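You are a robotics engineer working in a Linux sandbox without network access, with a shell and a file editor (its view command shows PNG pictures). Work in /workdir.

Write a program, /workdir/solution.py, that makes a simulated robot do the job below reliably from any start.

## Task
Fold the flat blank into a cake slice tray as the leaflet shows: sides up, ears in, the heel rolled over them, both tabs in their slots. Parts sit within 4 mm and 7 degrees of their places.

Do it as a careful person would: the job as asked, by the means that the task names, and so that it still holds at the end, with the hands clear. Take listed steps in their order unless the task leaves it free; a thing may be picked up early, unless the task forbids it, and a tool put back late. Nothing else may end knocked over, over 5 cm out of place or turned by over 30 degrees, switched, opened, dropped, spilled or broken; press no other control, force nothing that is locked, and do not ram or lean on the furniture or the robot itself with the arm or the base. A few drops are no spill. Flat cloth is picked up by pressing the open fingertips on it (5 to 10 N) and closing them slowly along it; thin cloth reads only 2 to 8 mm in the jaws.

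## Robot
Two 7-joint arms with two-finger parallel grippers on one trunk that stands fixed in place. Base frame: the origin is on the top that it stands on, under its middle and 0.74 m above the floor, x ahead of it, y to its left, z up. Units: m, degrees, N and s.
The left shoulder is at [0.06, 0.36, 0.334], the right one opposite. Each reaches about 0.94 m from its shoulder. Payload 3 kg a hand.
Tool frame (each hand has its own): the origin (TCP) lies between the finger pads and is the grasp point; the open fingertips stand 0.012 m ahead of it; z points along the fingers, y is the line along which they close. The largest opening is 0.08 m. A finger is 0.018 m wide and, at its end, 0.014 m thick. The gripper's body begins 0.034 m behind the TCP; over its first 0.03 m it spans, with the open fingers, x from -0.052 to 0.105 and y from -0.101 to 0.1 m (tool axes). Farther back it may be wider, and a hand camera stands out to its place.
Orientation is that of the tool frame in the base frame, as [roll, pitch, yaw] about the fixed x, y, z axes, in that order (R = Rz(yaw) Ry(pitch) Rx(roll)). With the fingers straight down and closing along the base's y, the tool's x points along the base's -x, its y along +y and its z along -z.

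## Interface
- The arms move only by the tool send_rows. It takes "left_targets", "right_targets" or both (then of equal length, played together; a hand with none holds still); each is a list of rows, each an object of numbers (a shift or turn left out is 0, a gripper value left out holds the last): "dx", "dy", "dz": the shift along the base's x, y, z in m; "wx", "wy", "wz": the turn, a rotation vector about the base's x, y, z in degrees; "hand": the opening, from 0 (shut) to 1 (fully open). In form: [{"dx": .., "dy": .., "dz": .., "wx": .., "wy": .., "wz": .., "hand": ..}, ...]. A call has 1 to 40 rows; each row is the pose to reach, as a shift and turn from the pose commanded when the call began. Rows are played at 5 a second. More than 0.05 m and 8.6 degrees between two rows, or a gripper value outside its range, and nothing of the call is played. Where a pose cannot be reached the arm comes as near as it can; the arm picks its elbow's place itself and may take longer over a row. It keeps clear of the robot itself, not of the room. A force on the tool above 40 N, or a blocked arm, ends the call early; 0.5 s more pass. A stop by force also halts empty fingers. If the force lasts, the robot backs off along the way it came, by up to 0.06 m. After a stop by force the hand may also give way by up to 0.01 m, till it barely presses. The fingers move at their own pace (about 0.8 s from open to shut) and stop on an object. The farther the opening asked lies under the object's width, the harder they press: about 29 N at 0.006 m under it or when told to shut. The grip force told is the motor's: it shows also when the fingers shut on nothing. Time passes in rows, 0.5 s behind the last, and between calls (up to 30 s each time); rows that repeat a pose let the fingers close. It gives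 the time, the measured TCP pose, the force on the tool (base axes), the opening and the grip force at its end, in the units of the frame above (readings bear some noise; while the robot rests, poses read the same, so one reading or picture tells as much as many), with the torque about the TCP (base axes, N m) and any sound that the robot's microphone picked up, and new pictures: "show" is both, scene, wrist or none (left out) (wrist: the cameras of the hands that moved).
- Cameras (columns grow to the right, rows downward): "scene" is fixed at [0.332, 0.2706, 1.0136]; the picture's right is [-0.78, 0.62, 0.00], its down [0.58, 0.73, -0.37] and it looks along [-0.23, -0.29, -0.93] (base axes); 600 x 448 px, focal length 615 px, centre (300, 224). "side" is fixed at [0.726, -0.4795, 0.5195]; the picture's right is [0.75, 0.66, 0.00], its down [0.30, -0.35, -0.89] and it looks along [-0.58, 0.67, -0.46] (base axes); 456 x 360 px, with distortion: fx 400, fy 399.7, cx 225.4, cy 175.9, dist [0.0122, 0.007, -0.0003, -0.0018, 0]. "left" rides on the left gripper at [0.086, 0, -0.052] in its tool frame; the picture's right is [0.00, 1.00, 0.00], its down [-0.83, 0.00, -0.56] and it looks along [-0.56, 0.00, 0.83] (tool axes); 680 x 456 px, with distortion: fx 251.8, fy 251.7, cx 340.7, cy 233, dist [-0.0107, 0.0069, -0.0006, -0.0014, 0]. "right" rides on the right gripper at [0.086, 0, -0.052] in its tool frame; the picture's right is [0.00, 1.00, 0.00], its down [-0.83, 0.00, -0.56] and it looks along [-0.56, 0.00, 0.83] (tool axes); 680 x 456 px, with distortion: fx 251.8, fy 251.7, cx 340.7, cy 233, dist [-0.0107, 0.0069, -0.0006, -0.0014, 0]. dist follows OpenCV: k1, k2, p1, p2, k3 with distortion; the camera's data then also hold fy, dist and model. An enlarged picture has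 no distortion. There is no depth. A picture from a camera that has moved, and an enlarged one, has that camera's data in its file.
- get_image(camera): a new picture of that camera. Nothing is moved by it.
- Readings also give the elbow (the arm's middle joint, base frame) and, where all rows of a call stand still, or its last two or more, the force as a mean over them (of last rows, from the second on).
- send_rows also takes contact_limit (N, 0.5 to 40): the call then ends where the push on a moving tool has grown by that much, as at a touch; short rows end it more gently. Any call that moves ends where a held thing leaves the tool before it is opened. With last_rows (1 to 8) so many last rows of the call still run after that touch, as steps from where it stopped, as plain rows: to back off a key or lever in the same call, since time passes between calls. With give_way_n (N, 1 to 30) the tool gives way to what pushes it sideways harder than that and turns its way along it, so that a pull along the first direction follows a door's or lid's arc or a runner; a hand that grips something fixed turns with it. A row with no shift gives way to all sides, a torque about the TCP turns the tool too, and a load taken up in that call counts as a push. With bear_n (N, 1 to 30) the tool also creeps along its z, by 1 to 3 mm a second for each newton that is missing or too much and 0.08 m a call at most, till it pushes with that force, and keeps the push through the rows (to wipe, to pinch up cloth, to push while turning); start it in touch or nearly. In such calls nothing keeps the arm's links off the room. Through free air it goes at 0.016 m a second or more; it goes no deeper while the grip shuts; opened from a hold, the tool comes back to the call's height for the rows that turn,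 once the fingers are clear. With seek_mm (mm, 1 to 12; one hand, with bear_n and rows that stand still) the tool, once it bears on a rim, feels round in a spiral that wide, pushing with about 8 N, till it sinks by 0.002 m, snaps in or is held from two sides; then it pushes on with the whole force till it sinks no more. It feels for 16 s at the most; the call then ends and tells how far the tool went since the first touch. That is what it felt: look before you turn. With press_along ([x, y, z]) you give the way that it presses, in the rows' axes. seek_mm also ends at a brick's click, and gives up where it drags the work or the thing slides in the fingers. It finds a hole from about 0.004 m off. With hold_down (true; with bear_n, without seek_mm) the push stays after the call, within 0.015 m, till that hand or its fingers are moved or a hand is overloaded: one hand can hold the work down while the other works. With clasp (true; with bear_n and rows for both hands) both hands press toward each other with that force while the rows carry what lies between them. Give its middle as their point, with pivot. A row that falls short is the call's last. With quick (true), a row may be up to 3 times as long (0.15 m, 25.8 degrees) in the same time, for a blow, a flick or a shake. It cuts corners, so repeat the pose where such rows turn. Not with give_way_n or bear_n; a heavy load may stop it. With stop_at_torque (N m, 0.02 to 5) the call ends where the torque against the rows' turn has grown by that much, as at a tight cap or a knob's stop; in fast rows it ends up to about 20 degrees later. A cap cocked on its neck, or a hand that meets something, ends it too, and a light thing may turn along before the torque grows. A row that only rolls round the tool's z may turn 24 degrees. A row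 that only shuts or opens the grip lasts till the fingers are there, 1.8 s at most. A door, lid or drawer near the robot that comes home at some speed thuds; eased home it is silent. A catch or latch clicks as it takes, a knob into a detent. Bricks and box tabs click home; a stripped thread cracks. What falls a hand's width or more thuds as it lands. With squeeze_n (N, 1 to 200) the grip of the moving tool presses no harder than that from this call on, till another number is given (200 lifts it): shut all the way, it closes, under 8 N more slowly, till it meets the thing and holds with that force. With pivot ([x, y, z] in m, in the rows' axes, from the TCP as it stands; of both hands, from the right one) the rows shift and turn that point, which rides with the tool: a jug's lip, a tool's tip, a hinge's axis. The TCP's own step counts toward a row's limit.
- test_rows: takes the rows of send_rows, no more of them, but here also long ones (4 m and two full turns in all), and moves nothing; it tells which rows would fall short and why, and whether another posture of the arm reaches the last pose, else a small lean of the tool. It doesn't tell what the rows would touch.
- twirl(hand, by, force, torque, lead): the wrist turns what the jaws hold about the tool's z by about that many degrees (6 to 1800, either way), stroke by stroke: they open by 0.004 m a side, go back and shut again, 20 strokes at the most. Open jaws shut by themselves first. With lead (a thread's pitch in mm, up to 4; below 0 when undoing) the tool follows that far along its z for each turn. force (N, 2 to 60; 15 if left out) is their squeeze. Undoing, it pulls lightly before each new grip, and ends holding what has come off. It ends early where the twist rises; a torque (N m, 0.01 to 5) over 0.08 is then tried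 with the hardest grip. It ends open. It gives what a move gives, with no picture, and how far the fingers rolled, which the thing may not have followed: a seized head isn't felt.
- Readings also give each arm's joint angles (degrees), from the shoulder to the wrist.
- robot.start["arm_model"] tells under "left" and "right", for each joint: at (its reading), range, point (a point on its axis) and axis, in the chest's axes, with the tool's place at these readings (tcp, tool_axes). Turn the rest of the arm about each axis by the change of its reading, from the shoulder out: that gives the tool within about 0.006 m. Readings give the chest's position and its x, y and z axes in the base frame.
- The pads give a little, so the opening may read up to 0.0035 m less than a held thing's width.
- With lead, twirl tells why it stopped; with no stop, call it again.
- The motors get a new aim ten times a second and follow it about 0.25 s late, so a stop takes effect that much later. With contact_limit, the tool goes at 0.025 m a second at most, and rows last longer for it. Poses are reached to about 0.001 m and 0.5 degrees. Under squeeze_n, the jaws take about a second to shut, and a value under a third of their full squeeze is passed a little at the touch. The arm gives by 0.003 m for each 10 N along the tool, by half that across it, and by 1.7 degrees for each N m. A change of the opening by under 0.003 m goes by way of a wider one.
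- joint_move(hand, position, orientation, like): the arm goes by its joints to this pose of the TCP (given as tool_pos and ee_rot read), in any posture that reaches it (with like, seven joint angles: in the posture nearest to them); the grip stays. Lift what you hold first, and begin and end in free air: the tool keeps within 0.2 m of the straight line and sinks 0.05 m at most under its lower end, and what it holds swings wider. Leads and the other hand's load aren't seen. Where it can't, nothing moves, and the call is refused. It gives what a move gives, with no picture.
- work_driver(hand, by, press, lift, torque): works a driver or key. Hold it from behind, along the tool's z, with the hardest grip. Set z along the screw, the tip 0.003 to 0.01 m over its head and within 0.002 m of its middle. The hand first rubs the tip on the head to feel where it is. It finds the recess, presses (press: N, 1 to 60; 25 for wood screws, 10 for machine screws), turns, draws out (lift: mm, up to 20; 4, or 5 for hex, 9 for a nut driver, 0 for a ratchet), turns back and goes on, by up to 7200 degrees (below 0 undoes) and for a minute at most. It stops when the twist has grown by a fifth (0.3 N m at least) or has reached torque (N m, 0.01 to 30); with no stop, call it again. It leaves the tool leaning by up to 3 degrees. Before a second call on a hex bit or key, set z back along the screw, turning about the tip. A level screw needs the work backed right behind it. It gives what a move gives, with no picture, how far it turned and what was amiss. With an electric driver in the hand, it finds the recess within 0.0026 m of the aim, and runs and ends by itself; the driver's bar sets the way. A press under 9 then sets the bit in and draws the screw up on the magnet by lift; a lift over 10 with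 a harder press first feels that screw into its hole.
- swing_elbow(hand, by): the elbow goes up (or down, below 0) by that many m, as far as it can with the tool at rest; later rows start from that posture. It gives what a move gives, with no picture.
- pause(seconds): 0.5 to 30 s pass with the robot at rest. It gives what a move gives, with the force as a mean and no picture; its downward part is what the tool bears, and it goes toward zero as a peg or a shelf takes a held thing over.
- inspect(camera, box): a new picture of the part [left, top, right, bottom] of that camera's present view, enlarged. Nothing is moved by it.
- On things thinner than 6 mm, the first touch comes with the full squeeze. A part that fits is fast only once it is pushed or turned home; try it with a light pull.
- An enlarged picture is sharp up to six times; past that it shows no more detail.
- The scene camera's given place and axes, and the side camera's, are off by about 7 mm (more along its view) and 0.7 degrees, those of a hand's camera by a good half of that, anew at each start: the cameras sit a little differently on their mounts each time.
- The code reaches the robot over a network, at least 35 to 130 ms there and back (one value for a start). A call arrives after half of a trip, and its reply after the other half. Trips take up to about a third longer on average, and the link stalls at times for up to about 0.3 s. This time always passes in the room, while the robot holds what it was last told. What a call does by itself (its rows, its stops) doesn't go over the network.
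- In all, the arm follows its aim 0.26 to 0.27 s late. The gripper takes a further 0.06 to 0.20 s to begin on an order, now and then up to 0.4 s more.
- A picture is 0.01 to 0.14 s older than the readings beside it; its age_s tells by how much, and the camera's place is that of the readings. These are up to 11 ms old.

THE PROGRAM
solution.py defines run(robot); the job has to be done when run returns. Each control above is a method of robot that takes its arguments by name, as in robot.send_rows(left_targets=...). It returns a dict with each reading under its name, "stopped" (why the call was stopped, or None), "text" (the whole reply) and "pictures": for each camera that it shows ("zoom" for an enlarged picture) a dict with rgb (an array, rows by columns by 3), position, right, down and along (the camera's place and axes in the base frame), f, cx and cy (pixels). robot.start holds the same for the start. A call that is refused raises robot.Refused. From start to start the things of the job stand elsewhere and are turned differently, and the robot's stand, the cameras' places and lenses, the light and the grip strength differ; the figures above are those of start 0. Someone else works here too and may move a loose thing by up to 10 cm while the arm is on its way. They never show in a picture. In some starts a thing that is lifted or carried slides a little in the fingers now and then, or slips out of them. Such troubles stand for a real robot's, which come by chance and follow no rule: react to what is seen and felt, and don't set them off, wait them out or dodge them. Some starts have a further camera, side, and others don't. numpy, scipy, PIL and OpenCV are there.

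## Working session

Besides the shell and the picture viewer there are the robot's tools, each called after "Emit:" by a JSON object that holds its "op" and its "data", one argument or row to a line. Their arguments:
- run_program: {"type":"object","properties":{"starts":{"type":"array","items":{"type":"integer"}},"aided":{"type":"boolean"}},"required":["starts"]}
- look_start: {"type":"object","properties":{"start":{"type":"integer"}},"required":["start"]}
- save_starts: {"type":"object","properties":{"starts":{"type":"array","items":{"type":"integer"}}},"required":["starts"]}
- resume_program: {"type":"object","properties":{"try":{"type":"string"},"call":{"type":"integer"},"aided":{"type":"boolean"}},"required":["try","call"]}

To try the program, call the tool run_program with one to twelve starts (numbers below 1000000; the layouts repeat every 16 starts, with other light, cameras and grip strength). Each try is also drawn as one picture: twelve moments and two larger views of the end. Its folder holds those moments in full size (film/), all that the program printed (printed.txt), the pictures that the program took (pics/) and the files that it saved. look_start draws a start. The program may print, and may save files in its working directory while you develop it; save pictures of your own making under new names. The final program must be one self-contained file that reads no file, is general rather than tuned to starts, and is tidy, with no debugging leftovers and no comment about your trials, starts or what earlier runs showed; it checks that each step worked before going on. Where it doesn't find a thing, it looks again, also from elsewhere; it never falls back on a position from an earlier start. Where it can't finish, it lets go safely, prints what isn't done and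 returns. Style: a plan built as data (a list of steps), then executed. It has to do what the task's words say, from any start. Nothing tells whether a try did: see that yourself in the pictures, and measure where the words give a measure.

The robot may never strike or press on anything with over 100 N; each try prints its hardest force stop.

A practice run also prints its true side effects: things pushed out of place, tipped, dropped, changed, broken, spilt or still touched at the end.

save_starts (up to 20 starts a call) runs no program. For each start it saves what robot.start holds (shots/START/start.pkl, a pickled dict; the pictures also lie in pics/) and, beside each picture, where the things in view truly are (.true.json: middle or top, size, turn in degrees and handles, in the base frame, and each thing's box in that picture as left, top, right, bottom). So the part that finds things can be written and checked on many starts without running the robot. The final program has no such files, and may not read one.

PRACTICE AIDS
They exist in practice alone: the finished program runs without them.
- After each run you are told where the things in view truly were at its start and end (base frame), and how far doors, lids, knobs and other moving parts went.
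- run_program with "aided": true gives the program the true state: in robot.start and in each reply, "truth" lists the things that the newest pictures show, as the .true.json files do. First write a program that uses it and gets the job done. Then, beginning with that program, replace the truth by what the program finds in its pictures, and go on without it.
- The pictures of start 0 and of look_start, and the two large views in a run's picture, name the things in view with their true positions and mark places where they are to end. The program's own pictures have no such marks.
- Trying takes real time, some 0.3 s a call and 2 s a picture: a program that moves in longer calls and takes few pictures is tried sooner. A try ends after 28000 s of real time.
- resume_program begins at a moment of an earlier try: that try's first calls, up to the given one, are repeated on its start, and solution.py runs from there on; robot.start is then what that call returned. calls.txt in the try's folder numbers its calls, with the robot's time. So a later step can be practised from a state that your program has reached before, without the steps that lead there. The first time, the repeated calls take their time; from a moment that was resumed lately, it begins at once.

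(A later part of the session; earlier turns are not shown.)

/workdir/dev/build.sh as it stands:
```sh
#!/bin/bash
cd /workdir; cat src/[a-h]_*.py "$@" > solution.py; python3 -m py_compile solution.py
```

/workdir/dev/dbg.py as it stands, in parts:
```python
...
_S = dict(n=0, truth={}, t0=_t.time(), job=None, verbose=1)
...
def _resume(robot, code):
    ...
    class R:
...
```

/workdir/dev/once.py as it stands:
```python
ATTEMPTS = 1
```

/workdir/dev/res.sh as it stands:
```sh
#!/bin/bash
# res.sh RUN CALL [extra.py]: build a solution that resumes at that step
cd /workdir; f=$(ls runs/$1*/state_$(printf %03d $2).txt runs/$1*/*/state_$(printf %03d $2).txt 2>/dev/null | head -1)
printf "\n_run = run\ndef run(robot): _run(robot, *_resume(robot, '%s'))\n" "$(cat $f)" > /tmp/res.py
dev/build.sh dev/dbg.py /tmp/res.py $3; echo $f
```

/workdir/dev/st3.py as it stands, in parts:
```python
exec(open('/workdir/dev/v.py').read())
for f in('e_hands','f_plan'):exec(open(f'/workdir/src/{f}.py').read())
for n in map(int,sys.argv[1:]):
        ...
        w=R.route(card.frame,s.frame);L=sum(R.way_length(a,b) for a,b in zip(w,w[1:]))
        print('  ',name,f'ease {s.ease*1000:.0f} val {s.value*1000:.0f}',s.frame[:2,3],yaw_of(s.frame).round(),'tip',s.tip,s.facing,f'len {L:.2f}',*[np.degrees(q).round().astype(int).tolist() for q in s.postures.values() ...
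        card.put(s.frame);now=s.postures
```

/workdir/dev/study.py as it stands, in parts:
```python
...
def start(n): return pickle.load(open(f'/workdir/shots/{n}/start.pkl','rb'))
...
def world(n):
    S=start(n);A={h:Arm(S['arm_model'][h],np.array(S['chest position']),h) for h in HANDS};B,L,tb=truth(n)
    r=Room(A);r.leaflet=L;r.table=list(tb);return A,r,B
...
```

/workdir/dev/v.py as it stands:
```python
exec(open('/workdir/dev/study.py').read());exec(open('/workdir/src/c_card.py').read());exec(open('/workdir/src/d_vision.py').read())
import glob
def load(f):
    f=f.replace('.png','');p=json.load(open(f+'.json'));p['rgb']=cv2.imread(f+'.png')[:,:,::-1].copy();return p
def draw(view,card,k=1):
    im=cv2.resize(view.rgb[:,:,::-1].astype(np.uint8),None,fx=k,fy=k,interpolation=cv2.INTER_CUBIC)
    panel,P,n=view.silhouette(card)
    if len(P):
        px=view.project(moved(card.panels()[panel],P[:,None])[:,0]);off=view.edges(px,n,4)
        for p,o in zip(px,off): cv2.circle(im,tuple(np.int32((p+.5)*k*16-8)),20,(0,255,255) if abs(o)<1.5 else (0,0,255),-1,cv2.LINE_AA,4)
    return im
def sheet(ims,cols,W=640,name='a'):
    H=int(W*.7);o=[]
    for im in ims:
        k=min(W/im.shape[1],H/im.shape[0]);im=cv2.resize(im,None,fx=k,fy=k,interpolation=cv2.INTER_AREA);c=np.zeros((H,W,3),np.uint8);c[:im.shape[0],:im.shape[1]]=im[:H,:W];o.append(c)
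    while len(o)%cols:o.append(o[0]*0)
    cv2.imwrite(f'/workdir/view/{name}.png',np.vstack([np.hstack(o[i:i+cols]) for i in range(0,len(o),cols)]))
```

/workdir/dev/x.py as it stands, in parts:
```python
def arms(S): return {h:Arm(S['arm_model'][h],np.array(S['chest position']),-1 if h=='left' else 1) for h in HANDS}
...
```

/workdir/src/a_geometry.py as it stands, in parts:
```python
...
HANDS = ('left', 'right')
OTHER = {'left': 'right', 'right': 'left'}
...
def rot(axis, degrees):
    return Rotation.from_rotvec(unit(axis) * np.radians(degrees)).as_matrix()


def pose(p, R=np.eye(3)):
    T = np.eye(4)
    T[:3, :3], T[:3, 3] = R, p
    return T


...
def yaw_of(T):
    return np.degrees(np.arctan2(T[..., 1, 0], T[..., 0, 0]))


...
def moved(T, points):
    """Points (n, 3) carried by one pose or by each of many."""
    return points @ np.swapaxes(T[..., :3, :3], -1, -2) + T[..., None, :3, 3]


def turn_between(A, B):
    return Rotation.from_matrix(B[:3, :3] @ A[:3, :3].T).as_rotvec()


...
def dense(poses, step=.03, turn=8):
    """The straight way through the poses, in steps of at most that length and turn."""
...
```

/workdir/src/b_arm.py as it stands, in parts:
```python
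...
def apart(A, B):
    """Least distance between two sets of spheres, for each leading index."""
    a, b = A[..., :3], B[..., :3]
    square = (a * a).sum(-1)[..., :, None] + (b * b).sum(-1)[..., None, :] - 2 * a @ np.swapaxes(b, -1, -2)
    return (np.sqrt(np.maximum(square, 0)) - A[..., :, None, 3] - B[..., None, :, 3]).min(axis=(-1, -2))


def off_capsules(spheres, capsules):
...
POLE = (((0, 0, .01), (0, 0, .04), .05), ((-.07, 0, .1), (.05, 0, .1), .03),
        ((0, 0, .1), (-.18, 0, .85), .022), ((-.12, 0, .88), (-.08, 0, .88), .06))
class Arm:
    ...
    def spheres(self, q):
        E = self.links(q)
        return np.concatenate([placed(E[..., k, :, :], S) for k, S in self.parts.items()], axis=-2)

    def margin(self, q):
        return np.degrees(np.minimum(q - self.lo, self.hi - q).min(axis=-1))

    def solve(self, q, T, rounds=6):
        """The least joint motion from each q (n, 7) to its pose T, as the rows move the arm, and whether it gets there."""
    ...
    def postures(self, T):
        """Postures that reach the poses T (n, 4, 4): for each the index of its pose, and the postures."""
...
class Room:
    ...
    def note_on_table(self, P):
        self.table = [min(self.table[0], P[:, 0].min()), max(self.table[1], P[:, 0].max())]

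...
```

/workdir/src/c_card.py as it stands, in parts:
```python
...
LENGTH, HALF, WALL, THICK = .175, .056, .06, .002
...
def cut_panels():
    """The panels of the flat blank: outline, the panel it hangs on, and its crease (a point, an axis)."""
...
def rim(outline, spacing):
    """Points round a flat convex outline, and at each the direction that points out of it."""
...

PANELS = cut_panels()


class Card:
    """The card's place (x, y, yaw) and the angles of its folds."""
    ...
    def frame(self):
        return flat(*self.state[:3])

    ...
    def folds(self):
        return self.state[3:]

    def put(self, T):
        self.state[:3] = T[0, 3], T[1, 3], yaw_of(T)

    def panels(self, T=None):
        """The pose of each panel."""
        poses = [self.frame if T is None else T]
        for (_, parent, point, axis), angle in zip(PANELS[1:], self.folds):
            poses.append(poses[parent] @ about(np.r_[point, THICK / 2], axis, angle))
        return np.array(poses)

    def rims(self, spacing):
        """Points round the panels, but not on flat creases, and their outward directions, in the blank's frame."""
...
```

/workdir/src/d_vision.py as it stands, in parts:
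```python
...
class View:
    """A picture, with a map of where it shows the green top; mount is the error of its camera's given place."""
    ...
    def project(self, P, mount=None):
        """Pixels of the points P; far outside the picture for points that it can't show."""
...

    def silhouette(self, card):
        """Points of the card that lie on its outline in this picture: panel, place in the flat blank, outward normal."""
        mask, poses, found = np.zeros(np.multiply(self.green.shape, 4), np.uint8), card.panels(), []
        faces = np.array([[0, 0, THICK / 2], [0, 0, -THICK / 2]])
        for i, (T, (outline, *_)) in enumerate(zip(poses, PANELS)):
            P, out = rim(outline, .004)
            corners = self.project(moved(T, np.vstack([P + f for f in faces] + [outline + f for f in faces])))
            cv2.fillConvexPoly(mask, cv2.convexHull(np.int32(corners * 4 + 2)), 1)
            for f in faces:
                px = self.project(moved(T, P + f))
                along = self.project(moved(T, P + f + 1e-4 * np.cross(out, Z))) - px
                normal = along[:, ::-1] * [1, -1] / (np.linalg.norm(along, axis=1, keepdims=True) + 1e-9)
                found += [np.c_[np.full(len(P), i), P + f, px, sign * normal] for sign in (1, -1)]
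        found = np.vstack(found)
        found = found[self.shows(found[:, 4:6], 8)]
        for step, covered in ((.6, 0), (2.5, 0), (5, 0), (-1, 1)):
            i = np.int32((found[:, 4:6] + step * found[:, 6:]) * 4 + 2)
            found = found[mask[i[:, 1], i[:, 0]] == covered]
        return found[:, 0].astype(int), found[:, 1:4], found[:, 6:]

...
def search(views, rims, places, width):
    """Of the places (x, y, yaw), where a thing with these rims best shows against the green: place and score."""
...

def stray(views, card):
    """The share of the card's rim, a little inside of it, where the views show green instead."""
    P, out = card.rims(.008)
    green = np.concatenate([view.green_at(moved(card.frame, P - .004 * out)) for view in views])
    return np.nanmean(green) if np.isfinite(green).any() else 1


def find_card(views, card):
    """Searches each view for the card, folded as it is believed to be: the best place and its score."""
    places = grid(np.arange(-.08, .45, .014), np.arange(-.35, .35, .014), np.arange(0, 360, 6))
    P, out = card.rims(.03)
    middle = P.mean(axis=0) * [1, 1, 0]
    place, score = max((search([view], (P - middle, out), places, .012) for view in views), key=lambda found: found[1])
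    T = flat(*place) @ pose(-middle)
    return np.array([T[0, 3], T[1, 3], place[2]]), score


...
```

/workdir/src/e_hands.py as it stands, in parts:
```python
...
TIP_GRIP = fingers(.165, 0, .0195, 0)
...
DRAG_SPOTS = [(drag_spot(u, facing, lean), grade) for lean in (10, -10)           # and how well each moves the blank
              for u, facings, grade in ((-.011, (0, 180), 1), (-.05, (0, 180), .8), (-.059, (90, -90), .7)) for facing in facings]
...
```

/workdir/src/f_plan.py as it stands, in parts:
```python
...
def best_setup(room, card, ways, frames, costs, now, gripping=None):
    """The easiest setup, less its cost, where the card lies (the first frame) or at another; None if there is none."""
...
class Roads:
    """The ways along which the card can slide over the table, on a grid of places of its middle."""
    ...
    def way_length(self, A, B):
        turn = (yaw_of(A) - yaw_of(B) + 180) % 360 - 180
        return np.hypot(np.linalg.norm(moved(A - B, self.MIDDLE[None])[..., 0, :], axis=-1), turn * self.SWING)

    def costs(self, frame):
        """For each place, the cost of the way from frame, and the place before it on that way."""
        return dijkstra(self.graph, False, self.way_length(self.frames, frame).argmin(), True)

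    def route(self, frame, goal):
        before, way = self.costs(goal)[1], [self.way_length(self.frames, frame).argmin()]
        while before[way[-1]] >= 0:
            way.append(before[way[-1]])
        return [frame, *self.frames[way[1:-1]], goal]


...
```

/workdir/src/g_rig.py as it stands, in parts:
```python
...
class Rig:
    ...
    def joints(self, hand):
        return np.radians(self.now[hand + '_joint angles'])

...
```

```bash
cd /workdir && cat > dev/st4.py <<'E'
exec(open('/workdir/dev/v.py').read())
for f in('e_hands','f_plan'):exec(open(f'/workdir/src/{f}.py').read())
def joined(*W):
    return lambda f:tuple(sum((list(w(f)[i]) for w in W),[]) for i in(0,1))
for n in map(int,sys.argv[1:]):
    A,room,B=world(n);now={h:A[h].at for h in HANDS};card=Card([0,0,0]);card.put(B)
    room.table=[-.04,.12];room.note_on_table(moved(B,card.rims(.01)[0]));room.note_on_table(moved(room.leaflet,np.array([[.19,.2,0],[.19,-.2,0]])))
    print(n,B[:2,3],yaw_of(B).round())
    for name,ways,folds,spots,lam in(('all',joined(sides_ways,ears_ways,heel_ways),[0]*7,[s for s,w in DRAG_SPOTS if w==1],.008),('e+h',joined(ears_ways,heel_ways),[90,90,0,0,0,0,0],[TIP_GRIP],.008)):
        t=time.time();card.folds[:]=folds;R=Roads(room,card,spots);c=R.costs(card.frame)[0]
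        s=best_setup(room,card,ways,np.r_[card.frame[None],R.frames],np.r_[0,c*lam+.002],now)
        if not s: print('  ',name,'none',round(time.time()-t));continue
        w=R.route(card.frame,s.frame);L=sum(R.way_length(a,b) for a,b in zip(w,w[1:]))
        print('  ',name,f'ease {s.ease*1000:.0f} val {s.value*1000:.0f}',s.frame[:2,3],yaw_of(s.frame).round(),'tip',s.tip,s.facing,f'len {L:.2f}',*[np.degrees(q).round().astype(int).tolist() for q in s.postures.values()],round(time.time()-t),flush=True)
        if s.ease>.012:break
E
(timeout 560 python3 dev/st4.py 0 1 2 3 4 5 6 7 > /tmp/a.txt &  timeout 560 python3 dev/st4.py 8 9 10 11 12 13 14 15 > /tmp/b.txt; wait); cat /tmp/a.txt /tmp/b.txt
```

```text
0 [0.153 0.106] -63.0
   all none 15
   e+h ease 9 val 2 [ 0.23  -0.072] -70.0 tip right 90 len 0.21 [69, 12, -55, 152, -154, -23, 60] [-17, 30, 76, 151, -57, 35, -52] 16
1 [ 0.184 -0.094] 99.0
   all none 9
   e+h ease 10 val 0 [ 0.275 -0.13 ] -80.0 tip right -90 len 0.55 [54, 11, -56, 153, -155, -23, 56] [72, 13, -7, 142, 4, 25, 72] 23
2 [-0.001 -0.162] 3.0
   all none 8
   e+h ease 6 val -5 [0.225 0.214] 60.0 tip left 90 len 0.59 [39, 14, -54, 150, -152, -24, 20] [81, 21, -5, 129, 4, 30, 103] 14
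3 [ 0.251 -0.065] 158.0
   all none 21
   e+h ease 10 val -6 [0.305 0.01 ] 100.0 tip left 90 len 0.26 [83, 12, -55, 152, -154, -23, 104] [22, 5, 27, 156, -7, 20, 46] 46
4 [ 0.11  -0.081] 29.0
   all none 19
   e+h ease 13 val 6 [0.281 0.077] 50.0 tip left -90 len 0.30 [-8, 1, 27, 161, -2, 18, -109] [19, 11, 43, 150, -20, 23, -61] 41
5 [ 0.142 -0.074] 92.0
   all none 15
   e+h ease 13 val 6 [0.277 0.081] 40.0 tip left -90 len 0.28 [-27, 7, 46, 156, -14, 20, -109] [38, 10, 27, 149, -12, 23, -55] 29
6 [ 0.16  -0.053] 81.0
   all none 28
   e+h ease 13 val 5 [ 0.325 -0.114] -60.0 tip right -90 len 0.50 [-17, 1, 27, 161, -2, 18, -108] [53, 14, 7, 141, -4, 25, 94] 49
7 [0.247 0.073] -58.0
   all none 36
   e+h ease 13 val 6 [0.325 0.094] 60.0 tip left 90 len 0.41 [7, 2, 7, 160, -1, 18, -106] [52, 12, 7, 144, -3, 24, 92] 60
8 [ 0.219 -0.047] 114.0
   all none 26
   e+h ease 10 val 3 [0.275 0.11 ] 80.0 tip left 90 len 0.23 [58, 12, -55, 152, -155, -23, 60] [35, 13, 26, 145, -13, 24, 83] 28
9 [ 0.278 -0.166] 125.0
   all none 23
   e+h ease 13 val 2 [0.305 0.074] 60.0 tip left -90 len 0.39 [10, 0, 7, 163, 0, 18, -103] [15, 12, 42, 149, -21, 24, -74] 46
10 [0.191 0.145] -61.0
   all none 24
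   e+h ease 10 val 3 [ 0.255 -0.05 ] -80.0 tip right 90 len 0.24 [73, 12, -55, 152, -155, -23, 74] [-24, 29, 77, 152, -57, 35, -68] 28
11 [ 0.128 -0.027] 38.0
   all none 18
   e+h ease 13 val 7 [0.301 0.117] 50.0 tip left 90 len 0.26 [-36, 3, 48, 159, -7, 19, -112] [92, 15, -25, 142, 14, 26, 95] 38
12 [ 0.142 -0.035] 29.0
   all none 31
   e+h ease 13 val 6 [0.35  0.132] 70.0 tip left 90 len 0.32 [-1, -1, 7, 163, 0, 17, -105] [51, 17, 7, 135, -4, 28, 81] 55
13 [ 0.261 -0.042] -98.0
   all none 22
   e+h ease 13 val 4 [0.281 0.077] 50.0 tip left -90 len 0.56 [-8, 1, 27, 161, -2, 18, -109] [12, 13, 49, 150, -25, 24, -57] 45
14 [ 0.149 -0.145] -146.0
   all none 7
   e+h ease 9 val -6 [ 0.25  -0.152] -70.0 tip right -90 len 0.40 [51, 13, -55, 151, -153, -24, 42] [62, 14, 7, 140, -4, 26, 92] 16
15 [ 0.153 -0.026] 64.0
   all none 11
   e+h ease 0 val -10 [ 0.268 -0.11 ] -160.0 tip left 90 len 0.62 [83, 21, 5, 129, -3, 30, 111] [-46, 28, 80, 155, -57, 33, -24] 13
```

```bash
cd /workdir; python3 - <<'E'
p='/workdir/src/d_vision.py';s=open(p).read()
s=s.replace('''    def silhouette(self, card):
        """Points of the card that lie on its outline in this picture: panel, place in the flat blank, outward normal."""
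        mask, poses, found = np.zeros(np.multiply(self.green.shape, 4), np.uint8), card.panels(), []
        faces = np.array([[0, 0, THICK / 2], [0, 0, -THICK / 2]])
        for i, (T, (outline, *_)) in enumerate(zip(poses, PANELS)):
            P, out = rim(outline, .004)
            corners = self.project(moved(T, np.vstack([P + f for f in faces] + [outline + f for f in faces])))
            cv2.fillConvexPoly(mask, cv2.convexHull(np.int32(corners * 4 + 2)), 1)
            for f in faces:
''','''    def cover(self, card):
        """What the card covers of this picture, at four times its size."""
        mask = np.zeros(np.multiply(self.green.shape, 4), np.uint8)
        for T, (outline, *_) in zip(card.panels(), PANELS):
            corners = self.project(moved(T, np.vstack([np.r_[outline, rim(outline, .02)[0]] + f for f in FACES])))
            cv2.fillConvexPoly(mask, cv2.convexHull(np.int32(corners * 4 + 2)), 1)
        return mask

    def silhouette(self, card):
        """Points of the card that lie on its outline in this picture: panel, place in the flat blank, outward normal."""
        mask, found = self.cover(card), []
        for i, (T, (outline, *_)) in enumerate(zip(card.panels(), PANELS)):
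            P, out = rim(outline, .004)
            for f in FACES:
''')
a=s.index("def stray(");b=s.index("def find_card")
s=s[:a]+'''def stray(views, card):
    """The share of a band just inside the card's outline where the views show green instead."""
    green = []
    for view in views:
        depth = cv2.distanceTransform(view.cover(card)[2::4, 2::4].copy(), cv2.DIST_L2, 3)
        green += list(view.green[(depth > 3.5) & (depth < 7)])
    return np.mean(green) if green else 1


'''+s[b:]
open(p,'w').write(s)
p='/workdir/src/c_card.py';s=open(p).read()
s=s.replace("PANELS = cut_panels()\n","PANELS = cut_panels()\nFACES = np.outer([.5, -.5], THICK * Z)\n");open(p,'w').write(s)
E
dev/res.sh 043 99 dev/once.py
```

```text
runs/043_start7/state_099.txt
```

Emit:
{"op": "resume_program", "data": {
  "try": "043_start7",
  "call": 99,
  "aided": true
}}

```text
start 7: the program ran to its end; ended at 209 s after 5 calls; force stops 0; side effects: none; picture: runs/044_start7/film.png
truly, at the start (base frame, m): cake slice blank middle [0.293, -0.001, 0.001], turned -148.0 degrees; leaflet middle [0.514, -0.135, 0.133], turned -88.0 degrees; cake slice blank left side middle [0.347, 0.021, 0.001], turned to -0.0 degrees (shut 90.0, open 0.0); cake slice blank right side middle [0.249, -0.041, 0.001], turned to -0.0 degrees (shut 90.0, open 0.0)
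truly, at the end (base frame, m): cake slice blank middle [0.356, 0.162, 0.001], turned 130.0 degrees; cake slice blank right side middle [0.323, 0.192, 0.026], turned to 57.5 degrees (shut 90.0, open 0.0); cake slice blank left side middle [0.38, 0.124, 0.027], turned to 58.7 degrees (shut 90.0, open 0.0); cake slice blank right ear middle [0.385, 0.287, 0.026], turned to 0.4 degrees (shut 107.0, open 0.0); cake slice blank left ear middle [0.484, 0.168, 0.026], turned to 0.3 degrees (shut 107.0, open 0.0); cake slice blank heel wall middle [0.446, 0.237, 0.001], turned to -0.0 degrees (shut 90.0, open 0.0); cake slice blank wall top middle [0.471, 0.258, 0.001], turned to 0.2 degrees (shut 90.0, open 0.0); cake slice blank inner wall middle [0.494, 0.277, 0.001], turned to 0.0 degrees (shut 90.0, open 0.0); leaflet middle [0.514, -0.135, 0.133], turned -88.0 degrees
truly, parts that move: cake slice blank left side turns from 90 (shut) to 0 (open) degrees: -0 at the start, -0 to 118.7 on the way, 58.7 at the end; cake slice blank right side turns from 90 (shut) to 0 (open) degrees: -0 at the start, -0 to 116.7 on the way, 57.5 at the end; cake slice blank left ear turns from 107 (shut) to 0 (open) degrees: -0 at the start, -0 to 0.4 on the way, 0.3 at the end; cake slice blank heel wall turns from 90 (shut) to 0 (open) degrees: -0 at the start, -0 to 0.2 on the way, -0 at the end; cake slice blank wall top turns from 90 (shut) to 0 (open) degrees: -0 at the start, -0 to 0.2 on the way, 0.2 at the end; cake slice blank inner wall turns from 90 (shut) to 0 (open) degrees: -0 at the start, -0 to 0.1 on the way, 0 at the end; cake slice blank right ear turns from 107 (shut) to 0 (open) degrees: -0 at the start, -0 to 0.4 on the way, 0.4 at the end
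== [99] turn the left ear in t 206
[99] setup ears_ways of 1: None t 206
[99] setup ears_ways of 30133: ease 20 val 11 [0.37  0.232] 70 tip left 90 [[-38, 3, 27, 159, -4, 19, -117], [80, 31, -19, 114, 16, 38, 71]] t 223
[99] leg right u 0.165 f 0 steps 16 to [0.404 0.243] 145 q [57, 19, 6, 132, -4, 29, 26]
  [100] join l n0 p -54.1 -57.6 90.6 F 0.6 0.3 0.3 g 79.8 q [-51, 4, 60, 157, -27, 28, -7] dq 3
  [101] join l n0 p -118.8 -110.3 194.2 F -0.2 1.0 -1.2 g 79.8 q [-28, -15, 32, 153, -14, 46, -4] dq 1
  [102] join l n0 p -89.6 -110.6 330.1 F 0.1 -0.7 -0.8 g 79.8 q [0, -34, 0, 150, 0, 64, 0] dq 0
  [103] join r n0 p 204.9 -0.2 90.3 F -0.0 -0.6 -0.4 g 0.0 q [58, 15, 7, 139, -4, 26, 28] dq 0
[104] fit 0.4218 0.2173 -140.0 moved [ 0.894 -0.241] -0.1 folds [58 56 0 0 0 0 0] agree 0.55 stray 0.06 doubt 0.7 0.7 0.2 | err 1.6 -0.1 -0.0 true [59 58 0 0 0 0 0]
[104] find_card [  0.42    0.215 220.   ] score 0.29
turn the left ear in: the card is not where it was
not done: turn the left ear in; turn the right ear in; raise the heel wall; roll the heel over the ears and set the tabs; let go and see that the tray holds
```

```bash
cd /workdir && ls runs/044_start7/pics | tail -4; cat > dev/ov.py <<'E'
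# ov.py RUN PIC... -- x y yaw folds...   (mounts from the run's last state file)
exec(open('/workdir/dev/v.py').read())
import base64
a=sys.argv[1:];i=a.index('--');run=glob.glob(f'/workdir/runs/{a[0]}*')[0];st=pickle.loads(base64.b64decode(open(sorted(glob.glob(run+'/state_*'))[-1]).read()))
x=list(map(float,a[i+1:]));x+=[0]*(10-len(x));card=Card(x[:3],x[3:]);ims=[]
for n in a[1:i]:
    v=View(load(run+'/pics/'+n),st['mounts'][n.split('_')[1]]);ims+=[draw(v,card,2),np.uint8(np.dstack([v.green*255,v.green*255,v.cover(card)[2::4,2::4]*255]))]
sheet(ims,2,760)
E
python3 dev/ov.py 044 104_right -- .4218 .2173 -140 58 56
```

```text
121_right.json
121_right.png
127_right.json
127_right.pngTraceback (most recent call last):
  File "/workdir/dev/ov.py", line 7, in <module>
    v=View(load(run+'/pics/'+n),st['mounts'][n.split('_')[1]]);ims+=[draw(v,card,2),np.uint8(np.dstack([v.green*255,v.green*255,v.cover(card)[2::4,2::4]*255]))]
           ~~~~^^^^^^^^^^^^^^^^
  File "<string>", line 4, in load
FileNotFoundError: [Errno 2] No such file or directory: '/workdir/runs/044_start7/pics/104_right.json'
```

View /workdir/view/a.png

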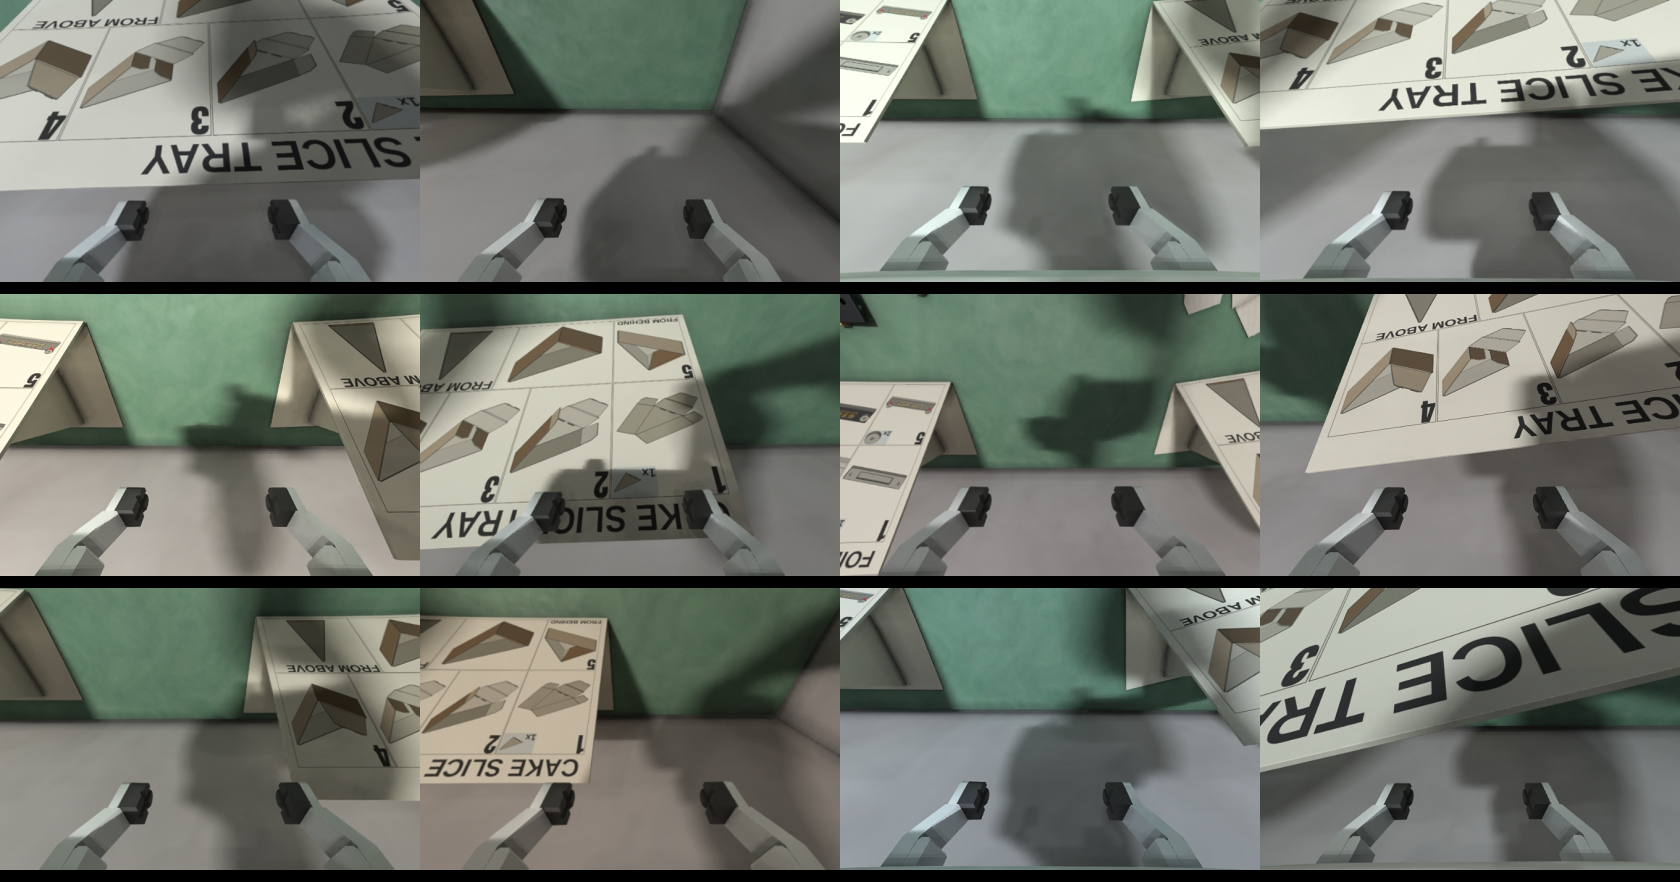

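```bash
cd /workdir && python3 dev/ov.py 044 127_right -- .4218 .2173 -140 58 56
```

```text
(no output)
```

View /workdir/view/a.png

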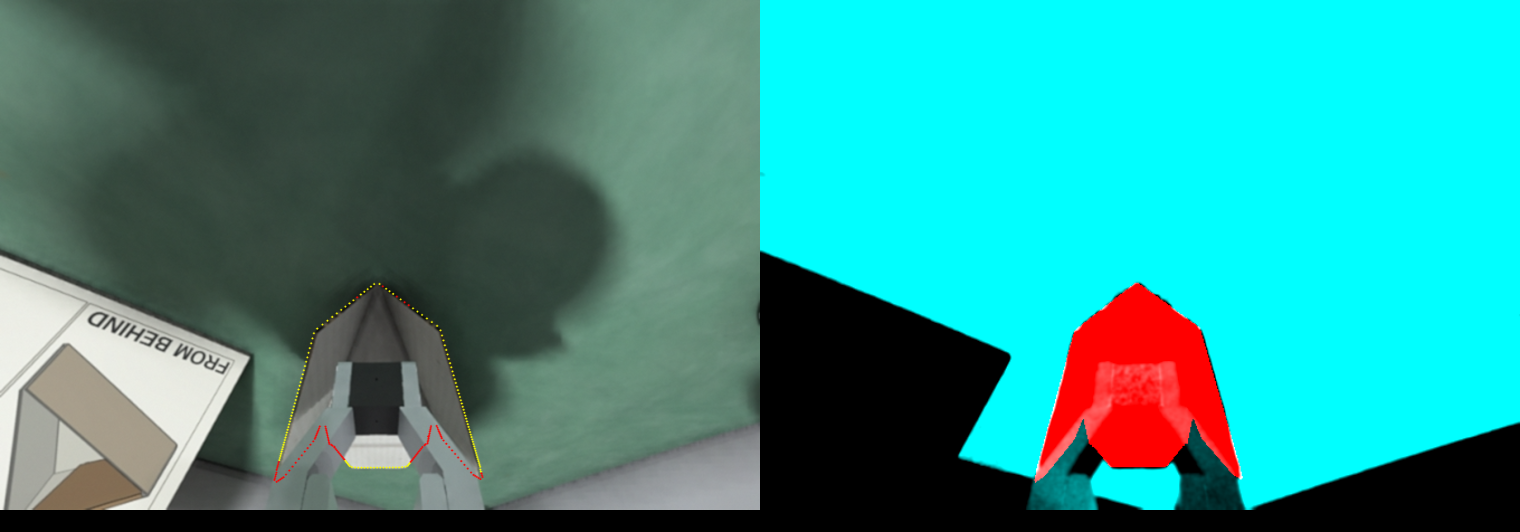

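```bash
cd /workdir && sed -i 's/green += list(view.green\[(depth > 3.5) \& (depth < 7)\])/green += list(view.green[(depth > 3.5) \& (depth < 7)] > .85)/' src/d_vision.py && grep -n "green += " src/d_vision.py; dev/res.sh 043 99 dev/once.py
```

```text
149:        green += list(view.green[(depth > 3.5) & (depth < 7)] > .85)
runs/043_start7/state_099.txt
```

Emit:
{"op": "resume_program", "data": {
  "try": "043_start7",
  "call": 99,
  "aided": true
}}

```text
start 7: the program crashed; ended at 224 s after 11 calls; force stops 0; side effects: none; picture: runs/045_start7/film.png
truly, at the start (base frame, m): cake slice blank middle [0.293, -0.001, 0.001], turned -148.0 degrees; leaflet middle [0.514, -0.135, 0.133], turned -88.0 degrees; cake slice blank left side middle [0.347, 0.021, 0.001], turned to -0.0 degrees (shut 90.0, open 0.0); cake slice blank right side middle [0.249, -0.041, 0.001], turned to -0.0 degrees (shut 90.0, open 0.0)
truly, at the end (base frame, m): cake slice blank middle [0.331, 0.253, 0.001], turned 83.0 degrees; cake slice blank right side middle [0.33, 0.298, 0.026], turned to 57.6 degrees (shut 90.0, open 0.0); cake slice blank left side middle [0.32, 0.211, 0.027], turned to 58.8 degrees (shut 90.0, open 0.0); cake slice blank right ear middle [0.441, 0.319, 0.026], turned to 0.4 degrees (shut 107.0, open 0.0); cake slice blank left ear middle [0.424, 0.165, 0.026], turned to 0.3 degrees (shut 107.0, open 0.0); cake slice blank heel wall middle [0.448, 0.24, 0.001], turned to -0.0 degrees (shut 90.0, open 0.0); cake slice blank wall top middle [0.48, 0.236, 0.001], turned to 0.2 degrees (shut 90.0, open 0.0); cake slice blank inner wall middle [0.51, 0.233, 0.001], turned to 0.0 degrees (shut 90.0, open 0.0)
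truly, parts that move: cake slice blank left side turns from 90 (shut) to 0 (open) degrees: -0 at the start, -0 to 91.8 on the way, 58.8 at the end; cake slice blank right side turns from 90 (shut) to 0 (open) degrees: -0 at the start, -0 to 90.1 on the way, 57.6 at the end; cake slice blank right ear turns from 107 (shut) to 0 (open) degrees: 0.4 at the start, 0.4 to 0.4 on the way, 0.4 at the end; cake slice blank heel wall turns from 90 (shut) to 0 (open) degrees: -0 at the start, -0 to -0 on the way, -0 at the end; cake slice blank wall top turns from 90 (shut) to 0 (open) degrees: 0.2 at the start, 0.2 to 0.2 on the way, 0.2 at the end; cake slice blank left ear turns from 107 (shut) to 0 (open) degrees: 0.3 at the start, 0.3 to 0.3 on the way, 0.3 at the end; cake slice blank inner wall turns from 90 (shut) to 0 (open) degrees: 0 at the start, 0 to 0 on the way, 0 at the end
^^^^^^^^^^^^^^^^^^^^^^^^^^^^^^^^^^^^^^^^^^^^^^^^^^^^^^^^^^^^^^^^^^^^^^^^^^^^^^^^^^^^^^^^^^^^^^^^^^^^^^^^^^^^^^^^^^^^^^^^^^^^^^^^^^^^^^^^^^^^^^^^^^^^^^^^^^^^^^^^^^^^^^^^^^^^^^^^^^^^^^^^^^^^^^^^^^^^^^^^^^^^^^^^^^^^^^^^^^^^^^^^^^^^^^^^^^^^^^^^^^^^^^^^^^^^^^^^^^^^^^^^^^^^^^^^^^^^^^^^^^^^^^^^^^^^^^^^^^^^^^^^^^^^^^^^^^^^^^^^^^^^^^^^^^^^^^^^^^^^^^^^^^^^^^^^^^^^^^^^^^^^^^^^^^^^^^^^^^^^^^^^^^^^^^^^^^^^^^^^^^^^^^^^^^^^^^^^^^^^^^^^^^^^^^^^^^^^^^^^^^^^^^^^^^^^^^^^^^^^^^^^^^^^^^^^^^^^^^^^^^^^^^^^^^^^^^^^^^^^^^^^^^^^^^^^^^^^^^^^^^^^^^^^^^^^^^^^^^^^^^^^^^^^^^^^^^^^^^^^^^^^^^^^^^^^^^^^^^^^^^^^^^^^^^^^^^^^^^^^^^^^^^^^^^^^^^^^^^^^^^^^^^^^^^^^^^^^^^^^^^^^^^^^^^^^^^^^^^^^^^^^^^^^^^^^^^^^^^^^^^^^^^^^^^^^^^^^^^^^^^^^^^^^^^^^^^^^^^^^^^^^^^^^^^^^^^^^^^^^^^^^^^^^^^^^^^^^^^^^^^^^^^^^^^^^^^^^^^^^^^^^^^^^^^^^^^^^^^^^^^^^^^^^^^^^^^^^^^^^^^^^^^^^^^^^^^^^^^^^^^^^^^^^^^^^^^^^^^^^^^^^^^^^^^^^^^^^^^^^^^^^^^^^^^^^^^^^^^^^^^^^^^^^^^^^^^^^^^^^^^^^^^^^^^^^^^^^^^^^^^^^^^^^^^^^^^^^^^^^^^^^^^^^^^^^^^^^^^^^^^^^^^^^^^^^^^^^^^^^^^^^^^^^^^^^^^^^^^^^^^^^^^^^^^^^^^^^^^^^^^^^^^^^^^^^^^^^^^^^^^^^^^^^^^^^^^^^^^^^^^^^^^^^^^^^^^^^^^^^^^^^^^^^^^^^^^^^^^^^^^^^^^^^^^^^^^^^^^^^^^^^^^^^^^^^^^^^^^^^^^^^^^^^^^^^^^^^^^^^^^^^^^^^^^^^^^^^^^^^^^^^^^^^^^^^^^^^^^^^^^^^^^^^^^^^^^^^^^^^^^^^^^^^^^^^^^^^^^^^^^^^^^^^^^^^^^^^^^^^^^^^^^^^^^^^^^^^^^^^^^^^^^^^^^^^^^^^^^^^^^^^^^^^^^^^^^^^^^^^^^^^^^^^^^^^^^^^^^^^^^^^^^^^^^^^^^^^^^^^^^^^^^^^^^^^^^^^^^^^^^^^^^^^^^^^^^^^^^^^^^^^^^^^^^^^^^^^^^^^^^^^^^^^^^^^^^^^^^^^^^^^^^^^^^^^^^^^^^^^^^^^^^^^^^^^^^^^^^^^^^^^^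^^^^^^^^^^^^^^^^^^^^^^^^^^^^^^^^^^^^^^^^^^^^^^^^^^^^^^^^^^^^^^^^^^^^^^^^^^^^^^^^^^^^^^^^^^^^^^^^^^^^^^^^^^^^^^^^^^^^^^^^^^^^^^^^^^^^^^^^^^^^^^^^^^^^^^^^^^^^^^^^^^^^^^^^^^^^^^^^^^^^^^^^^^^^^^^^^^^^^^^^^^^^^^^^^^^^^^^^^^^^^^^^^^^^^^^^^^^^^^^^^^^^^^^^^^^^^^^^^^^^^^^^^^^^^^^^^^^^^^^^^^^^^^^^^^^^^^^^^^^^^^^^^^^^^^^^^^^^^^^^^^^^^^^^^^^^^^^^^^^^^^^^^^^^^^^^^^^^^^^^^^^^^^^^^^^^^^^^^^^^^^^^^^^^^^^^^^^^^^^^^^^^^^^^^^^^^^^^^^^^^^^^^^^^^^^^^^^^^^^^^^^^^^^^^^^^^^^^^
  File "solution.py", line 1348, in run
    job.withdraw()
    ~~~~~~~~~~~~^^
  File "solution.py", line 1314, in withdraw
    self.let_go(hand)
    ~~~~~~~~~~~^^^^^^
  File "solution.py", line 1086, in let_go
    rig.lift(hand)
    ~~~~~~~~^^^^^^
  File "solution.py", line 895, in lift
    self.go(hand, raised(self.pose(hand), z))
    ~~~~~~~^^^^^^^^^^^^^^^^^^^^^^^^^^^^^^^^^^
  File "solution.py", line 849, in go
    raise Trouble(f'the {hand} hand falls short of its way')
<run_path>.Trouble: the right hand falls short of its way
```

```bash
cd /workdir && sed -i 's|printf "\\n_run = run\\ndef run(robot): _run(robot, \*_resume(robot, .%s.))\\n"|printf "\\n_CODE = \x27%s\x27\\n_run = run\\ndef run(robot): _run(robot, *_resume(robot, _CODE))\\n"|' dev/res.sh; cat dev/res.sh; cut -c1-250 runs/045_start7/printed.txt | head -22; wc -l solution.py; python3 -c "
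import pickle;m=pickle.load(open('shots/7/start.pkl','rb'))['arm_model'];print(m['right']['range'])"
```

```text
#!/bin/bash
# res.sh RUN CALL [extra.py]: build a solution that resumes at that step
cd /workdir; f=$(ls runs/$1*/state_$(printf %03d $2).txt runs/$1*/*/state_$(printf %03d $2).txt 2>/dev/null | head -1)
printf "\n_CODE = '%s'\n_run = run\ndef run(robot): _run(robot, *_resume(robot, _CODE))\n" "$(cat $f)" > /tmp/res.py
dev/build.sh dev/dbg.py /tmp/res.py $3; echo $f
== [99] turn the left ear in t 4
[99] setup ears_ways of 1: None t 4
[99] setup ears_ways of 30133: ease 20 val 11 [0.37  0.232] 70 tip left 90 [[-38, 3, 27, 159, -4, 19, -117], [80, 31, -19, 114, 16, 38, 71]] t 20
[99] leg right u 0.165 f 0 steps 16 to [0.404 0.243] 145 q [57, 19, 6, 132, -4, 29, 26]
  [100] join l n0 p -53.1 -57.4 90.7 F -0.1 -0.3 -0.3 g 79.8 q [-51, 4, 61, 157, -28, 28, -7] dq 2
  [101] join l n0 p -118.4 -110.3 194.2 F 0.4 -0.3 0.0 g 79.8 q [-27, -15, 32, 154, -14, 46, -3] dq 0
  [102] join l n0 p -89.4 -110.7 330.0 F 0.1 -0.1 -0.1 g 79.8 q [0, -34, 0, 150, 0, 64, 0] dq 0
  [103] join r n0 p 205.7 0.1 90.5 F -0.0 0.6 -0.1 g 0.0 q [58, 15, 6, 139, -4, 26, 28] dq 1
[104] fit 0.4214 0.2175 -140.0 moved [ 1.082 -0.654] 0.0 folds [58 55 0 0 0 0 0] agree 0.50 stray 0.00 doubt 0.6 0.7 0.2 | err 1.7 -0.5 0.0 true [59 58 0 0 0 0 0]
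  [105] send r n4 p 204.9 -0.2 19.0 F 0.1 0.1 0.0 g 79.8
  [106] send r n5 p 165.3 -0.0 19.7 F 0.7 -0.2 0.9 g 79.8
  [107] send r n5 p 165.3 0.0 20.4 F 1.0 -1.0 1.5 g 15.3
  [108] send r n33 p 102.4 -148.1 19.9 F -0.5 0.3 4.0 g 15.2 TEXT ["right hand out of reach, approached as far as the arm can: row 24 (row 24: the arm would meet the robot's body; short by 0.005 m and 2.0 degrees)"]
turn the left ear in: the right hand falls short of its way
  [109] send r n5 p 102.1 -147.8 18.1 F 1.4 -0.1 0.6 g 79.8
  [110] send r n3 p 102.9 -148.5 30.2 F -1.1 0.0 1.1 g 79.8 TEXT ["right hand out of reach, approached as far as the arm can: row 1 (row 1: the arm would meet the robot's body; short by 0.012 m and 0.0 degrees)"]
Traceback (most recent call last):
  File "solution.py", line 1430, in run
1431 solution.py
[[-164.0, 164.0], [-99.0, 99.0], [-164.0, 164.0], [6.0, 174.0], [-164.0, 164.0], [-33.0, 179.0], [-209.0, 119.0]]
```

```bash
cd /workdir && ls runs/045_start7/film | tail -5; python3 dev/m.py 045 3 560 film -3:; grep -n -i "test_rows" -r dev/*.py | head -3
```

```text
07_216s.png
08_216s.png
09_216s.png
10_224s.png
11_224s.png
/workdir/runs/045_start7 ['09_216s.png', '10_224s.png', '11_224s.png']
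dev/e1.py:10:    r=robot.test_rows(right_targets=b.rows('right',[T],[None]));print(r['text'])
```

View /workdir/view/a.png

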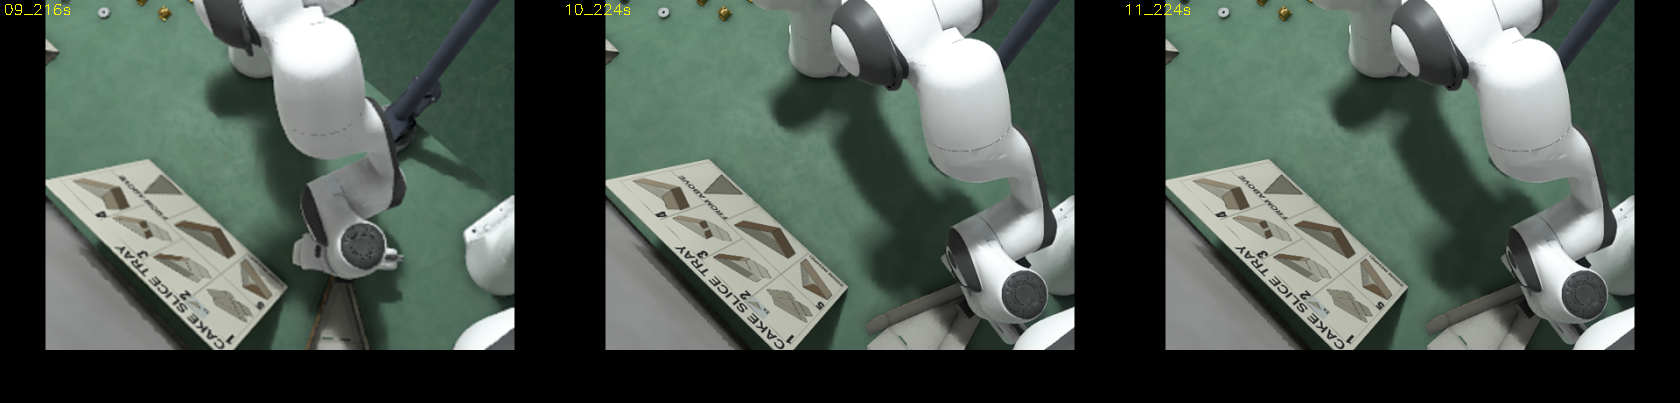

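```bash
cd /workdir && cat > dev/e22.py <<'E'
def run(robot):
    job,_=_resume(robot,_CODE);rig=job.rig;room=job.room;rig.now.update(robot.start);rnd=np.random.default_rng(1);_S['verbose']=0
    def trial(h,T,tag):
        arm=rig.arms[h];way=dense([rig.pose(h),T],.012,5)[1:41];here=rig.pose(h)
        rows=[dict(zip(('dx','dy','dz','wx','wy','wz'),map(float,[*(P-here)[:3,3],*np.degrees(turn_between(here,P))]))) for P in way]
        r=robot.test_rows(**{h+'_targets':rows});m=re.search(r'row (\d+)',r['text']);n=int(m[1]) if m else len(way)
        if tag==0:print(r['text'][:600],list(r))
        q=rig.joints(h)[None]
        for P in way[:n]: q,_=arm.solve(q,P)
        S=arm.spheres(q[0]);o=rig.arms[OTHER[h]];O=o.spheres(rig.joints(OTHER[h]))
        g=dict(pole=off_capsules(S,POLE),own=off_capsules(S[arm.upper:],arm.stand),self=apart(S[:arm.upper],S[arm.wrist:]),ostand=off_capsules(S,o.stand),other=apart(S,O))
        why=re.search(r'row \d+: ([^;]*)',r['text'])
        print(h[0],n,len(way),way[n-1][:3,3].round(2),int(yaw_of(way[n-1])),{k:int(v*1000) for k,v in g.items() if v<.05},int(arm.margin(q[0])),why[1][:45] if why else 'ok' if not m else r['text'][:80])
    h='right';i=0
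    for x,y in[(.1,.3),(.2,.36),(0,0),(.05,.1),(.05,-.1),(.08,-.3),(.18,-.3)]:
        for dy in(-100,0,70):
            T=pose([x,y,rnd.choice([.03,.11])],rot(Z,dy)@rig.pose(h)[:3,:3]);trial(h,T,i);i+=1
E
dev/res.sh 043 99 dev/e22.py
```

```text
runs/043_start7/state_099.txt
```

Emit:
{"op": "resume_program", "data": {
  "try": "045_start7",
  "call": 103,
  "aided": true
}}

```text
start 7: the program ran to its end; ended at 212 s after 21 calls; force stops 0; side effects: none; picture: runs/046_start7/film.png
truly, at the start (base frame, m): cake slice blank middle [0.293, -0.001, 0.001], turned -148.0 degrees; leaflet middle [0.514, -0.135, 0.133], turned -88.0 degrees; cake slice blank left side middle [0.347, 0.021, 0.001], turned to -0.0 degrees (shut 90.0, open 0.0); cake slice blank right side middle [0.249, -0.041, 0.001], turned to -0.0 degrees (shut 90.0, open 0.0)
truly, at the end (base frame, m): cake slice blank middle [0.356, 0.162, 0.001], turned 130.0 degrees; cake slice blank left side middle [0.38, 0.124, 0.027], turned to 58.7 degrees (shut 90.0, open 0.0); cake slice blank right side middle [0.323, 0.192, 0.026], turned to 57.5 degrees (shut 90.0, open 0.0); cake slice blank right ear middle [0.385, 0.287, 0.026], turned to 0.4 degrees (shut 107.0, open 0.0); cake slice blank left ear middle [0.484, 0.168, 0.026], turned to 0.3 degrees (shut 107.0, open 0.0); cake slice blank heel wall middle [0.446, 0.237, 0.001], turned to -0.0 degrees (shut 90.0, open 0.0); cake slice blank wall top middle [0.471, 0.258, 0.001], turned to 0.2 degrees (shut 90.0, open 0.0); cake slice blank inner wall middle [0.494, 0.277, 0.001], turned to 0.0 degrees (shut 90.0, open 0.0); leaflet middle [0.514, -0.135, 0.133], turned -88.0 degrees
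truly, parts that move: cake slice blank left side turns from 90 (shut) to 0 (open) degrees: -0 at the start, -0 to 58.7 on the way, 58.7 at the end; cake slice blank right side turns from 90 (shut) to 0 (open) degrees: -0 at the start, -0 to 57.5 on the way, 57.5 at the end; cake slice blank right ear turns from 107 (shut) to 0 (open) degrees: 0.4 at the start, 0.4 to 0.4 on the way, 0.4 at the end; cake slice blank heel wall turns from 90 (shut) to 0 (open) degrees: -0 at the start, -0 to -0 on the way, -0 at the end; cake slice blank wall top turns from 90 (shut) to 0 (open) degrees: 0.2 at the start, 0.2 to 0.2 on the way, 0.2 at the end; cake slice blank left ear turns from 107 (shut) to 0 (open) degrees: 0.3 at the start, 0.3 to 0.3 on the way, 0.3 at the end; cake slice blank inner wall turns from 90 (shut) to 0 (open) degrees: 0 at the start, 0 to 0 on the way, 0 at the end
right hand would fall short: row 15, 16, 17, 18, 19, 20, 21, 22, 23, 24 (row 15: the arm would meet the robot's body; short by 0.012 m and 4.0 degrees; no clear posture reaches the last pose from here) ['stopped', 'text', 'right hand would fall short', 'truth', 'pictures']
r 15 24 [0.16 0.22 0.06] 157 {'ostand': 20, 'other': 27} 18 the arm would meet the robot's body
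r 12 23 [0.18 0.2  0.11] -140 {'ostand': 28, 'other': 46} 50 the arm would meet the robot's body
r 16 23 [0.15 0.23 0.11] -91 {'ostand': 31, 'other': 3} 58 the arm would meet the other arm
r 17 24 [0.22 0.28 0.11] 149 {'ostand': 1, 'other': -7} 14 the arm would meet the other arm
r 15 25 [0.23 0.25 0.06] -140 {'ostand': 31, 'other': 46} 61 the arm would meet the robot's body
r 16 25 [0.22 0.26 0.06] -95 {'ostand': 31, 'other': 48} 58 the arm would meet the robot's body
r 17 24 [0.08 0.02 0.11] 149 {'pole': -28} 0 the arm would meet the robot's body
r 21 24 [0.03 0.01 0.11] -140 {'pole': -31} 12 the arm would meet the robot's body
r 16 25 [0.1  0.03 0.06] -95 {'pole': -16} 18 the arm would meet the robot's body
r 14 20 [0.11 0.1  0.05] 150 {'pole': -18} 7 the arm would meet the robot's body
r 19 19 [0.05 0.1  0.11] -140 {'pole': -37} 28 ok
r 19 19 [0.05 0.1  0.03] -69 {'pole': -29} 32 ok
r 18 25 [ 0.11 -0.05  0.05] 148 {'pole': -30} 4 the arm would meet the robot's body
r 21 24 [ 0.08 -0.08  0.11] -140 {'pole': -11} 0 the arm would meet the robot's body
r 17 25 [ 0.12 -0.04  0.05] -92 {'pole': -14} 6 the arm would meet the robot's body
r 22 37 [ 0.16 -0.14  0.06] 160 {} 0 joint 1, 4 at its end (1 is at the shoulder)
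r 20 36 [ 0.16 -0.13  0.11] -140 {} 0 joint 4 at its end (1 is at the shoulder)
r 20 36 [ 0.16 -0.13  0.11] -101 {} 0 joint 4 at its end (1 is at the shoulder)
r 25 34 [ 0.2  -0.2   0.05] 146 {'own': 2, 'self': 34} 0 joint 4 at its end (1 is at the shoulder)
r 25 34 [ 0.2  -0.2   0.05] -140 {} 0 joint 4 at its end (1 is at the shoulder)
r 21 33 [ 0.21 -0.16  0.11] -95 {} 0 joint 4 at its end (1 is at the shoulder)
```

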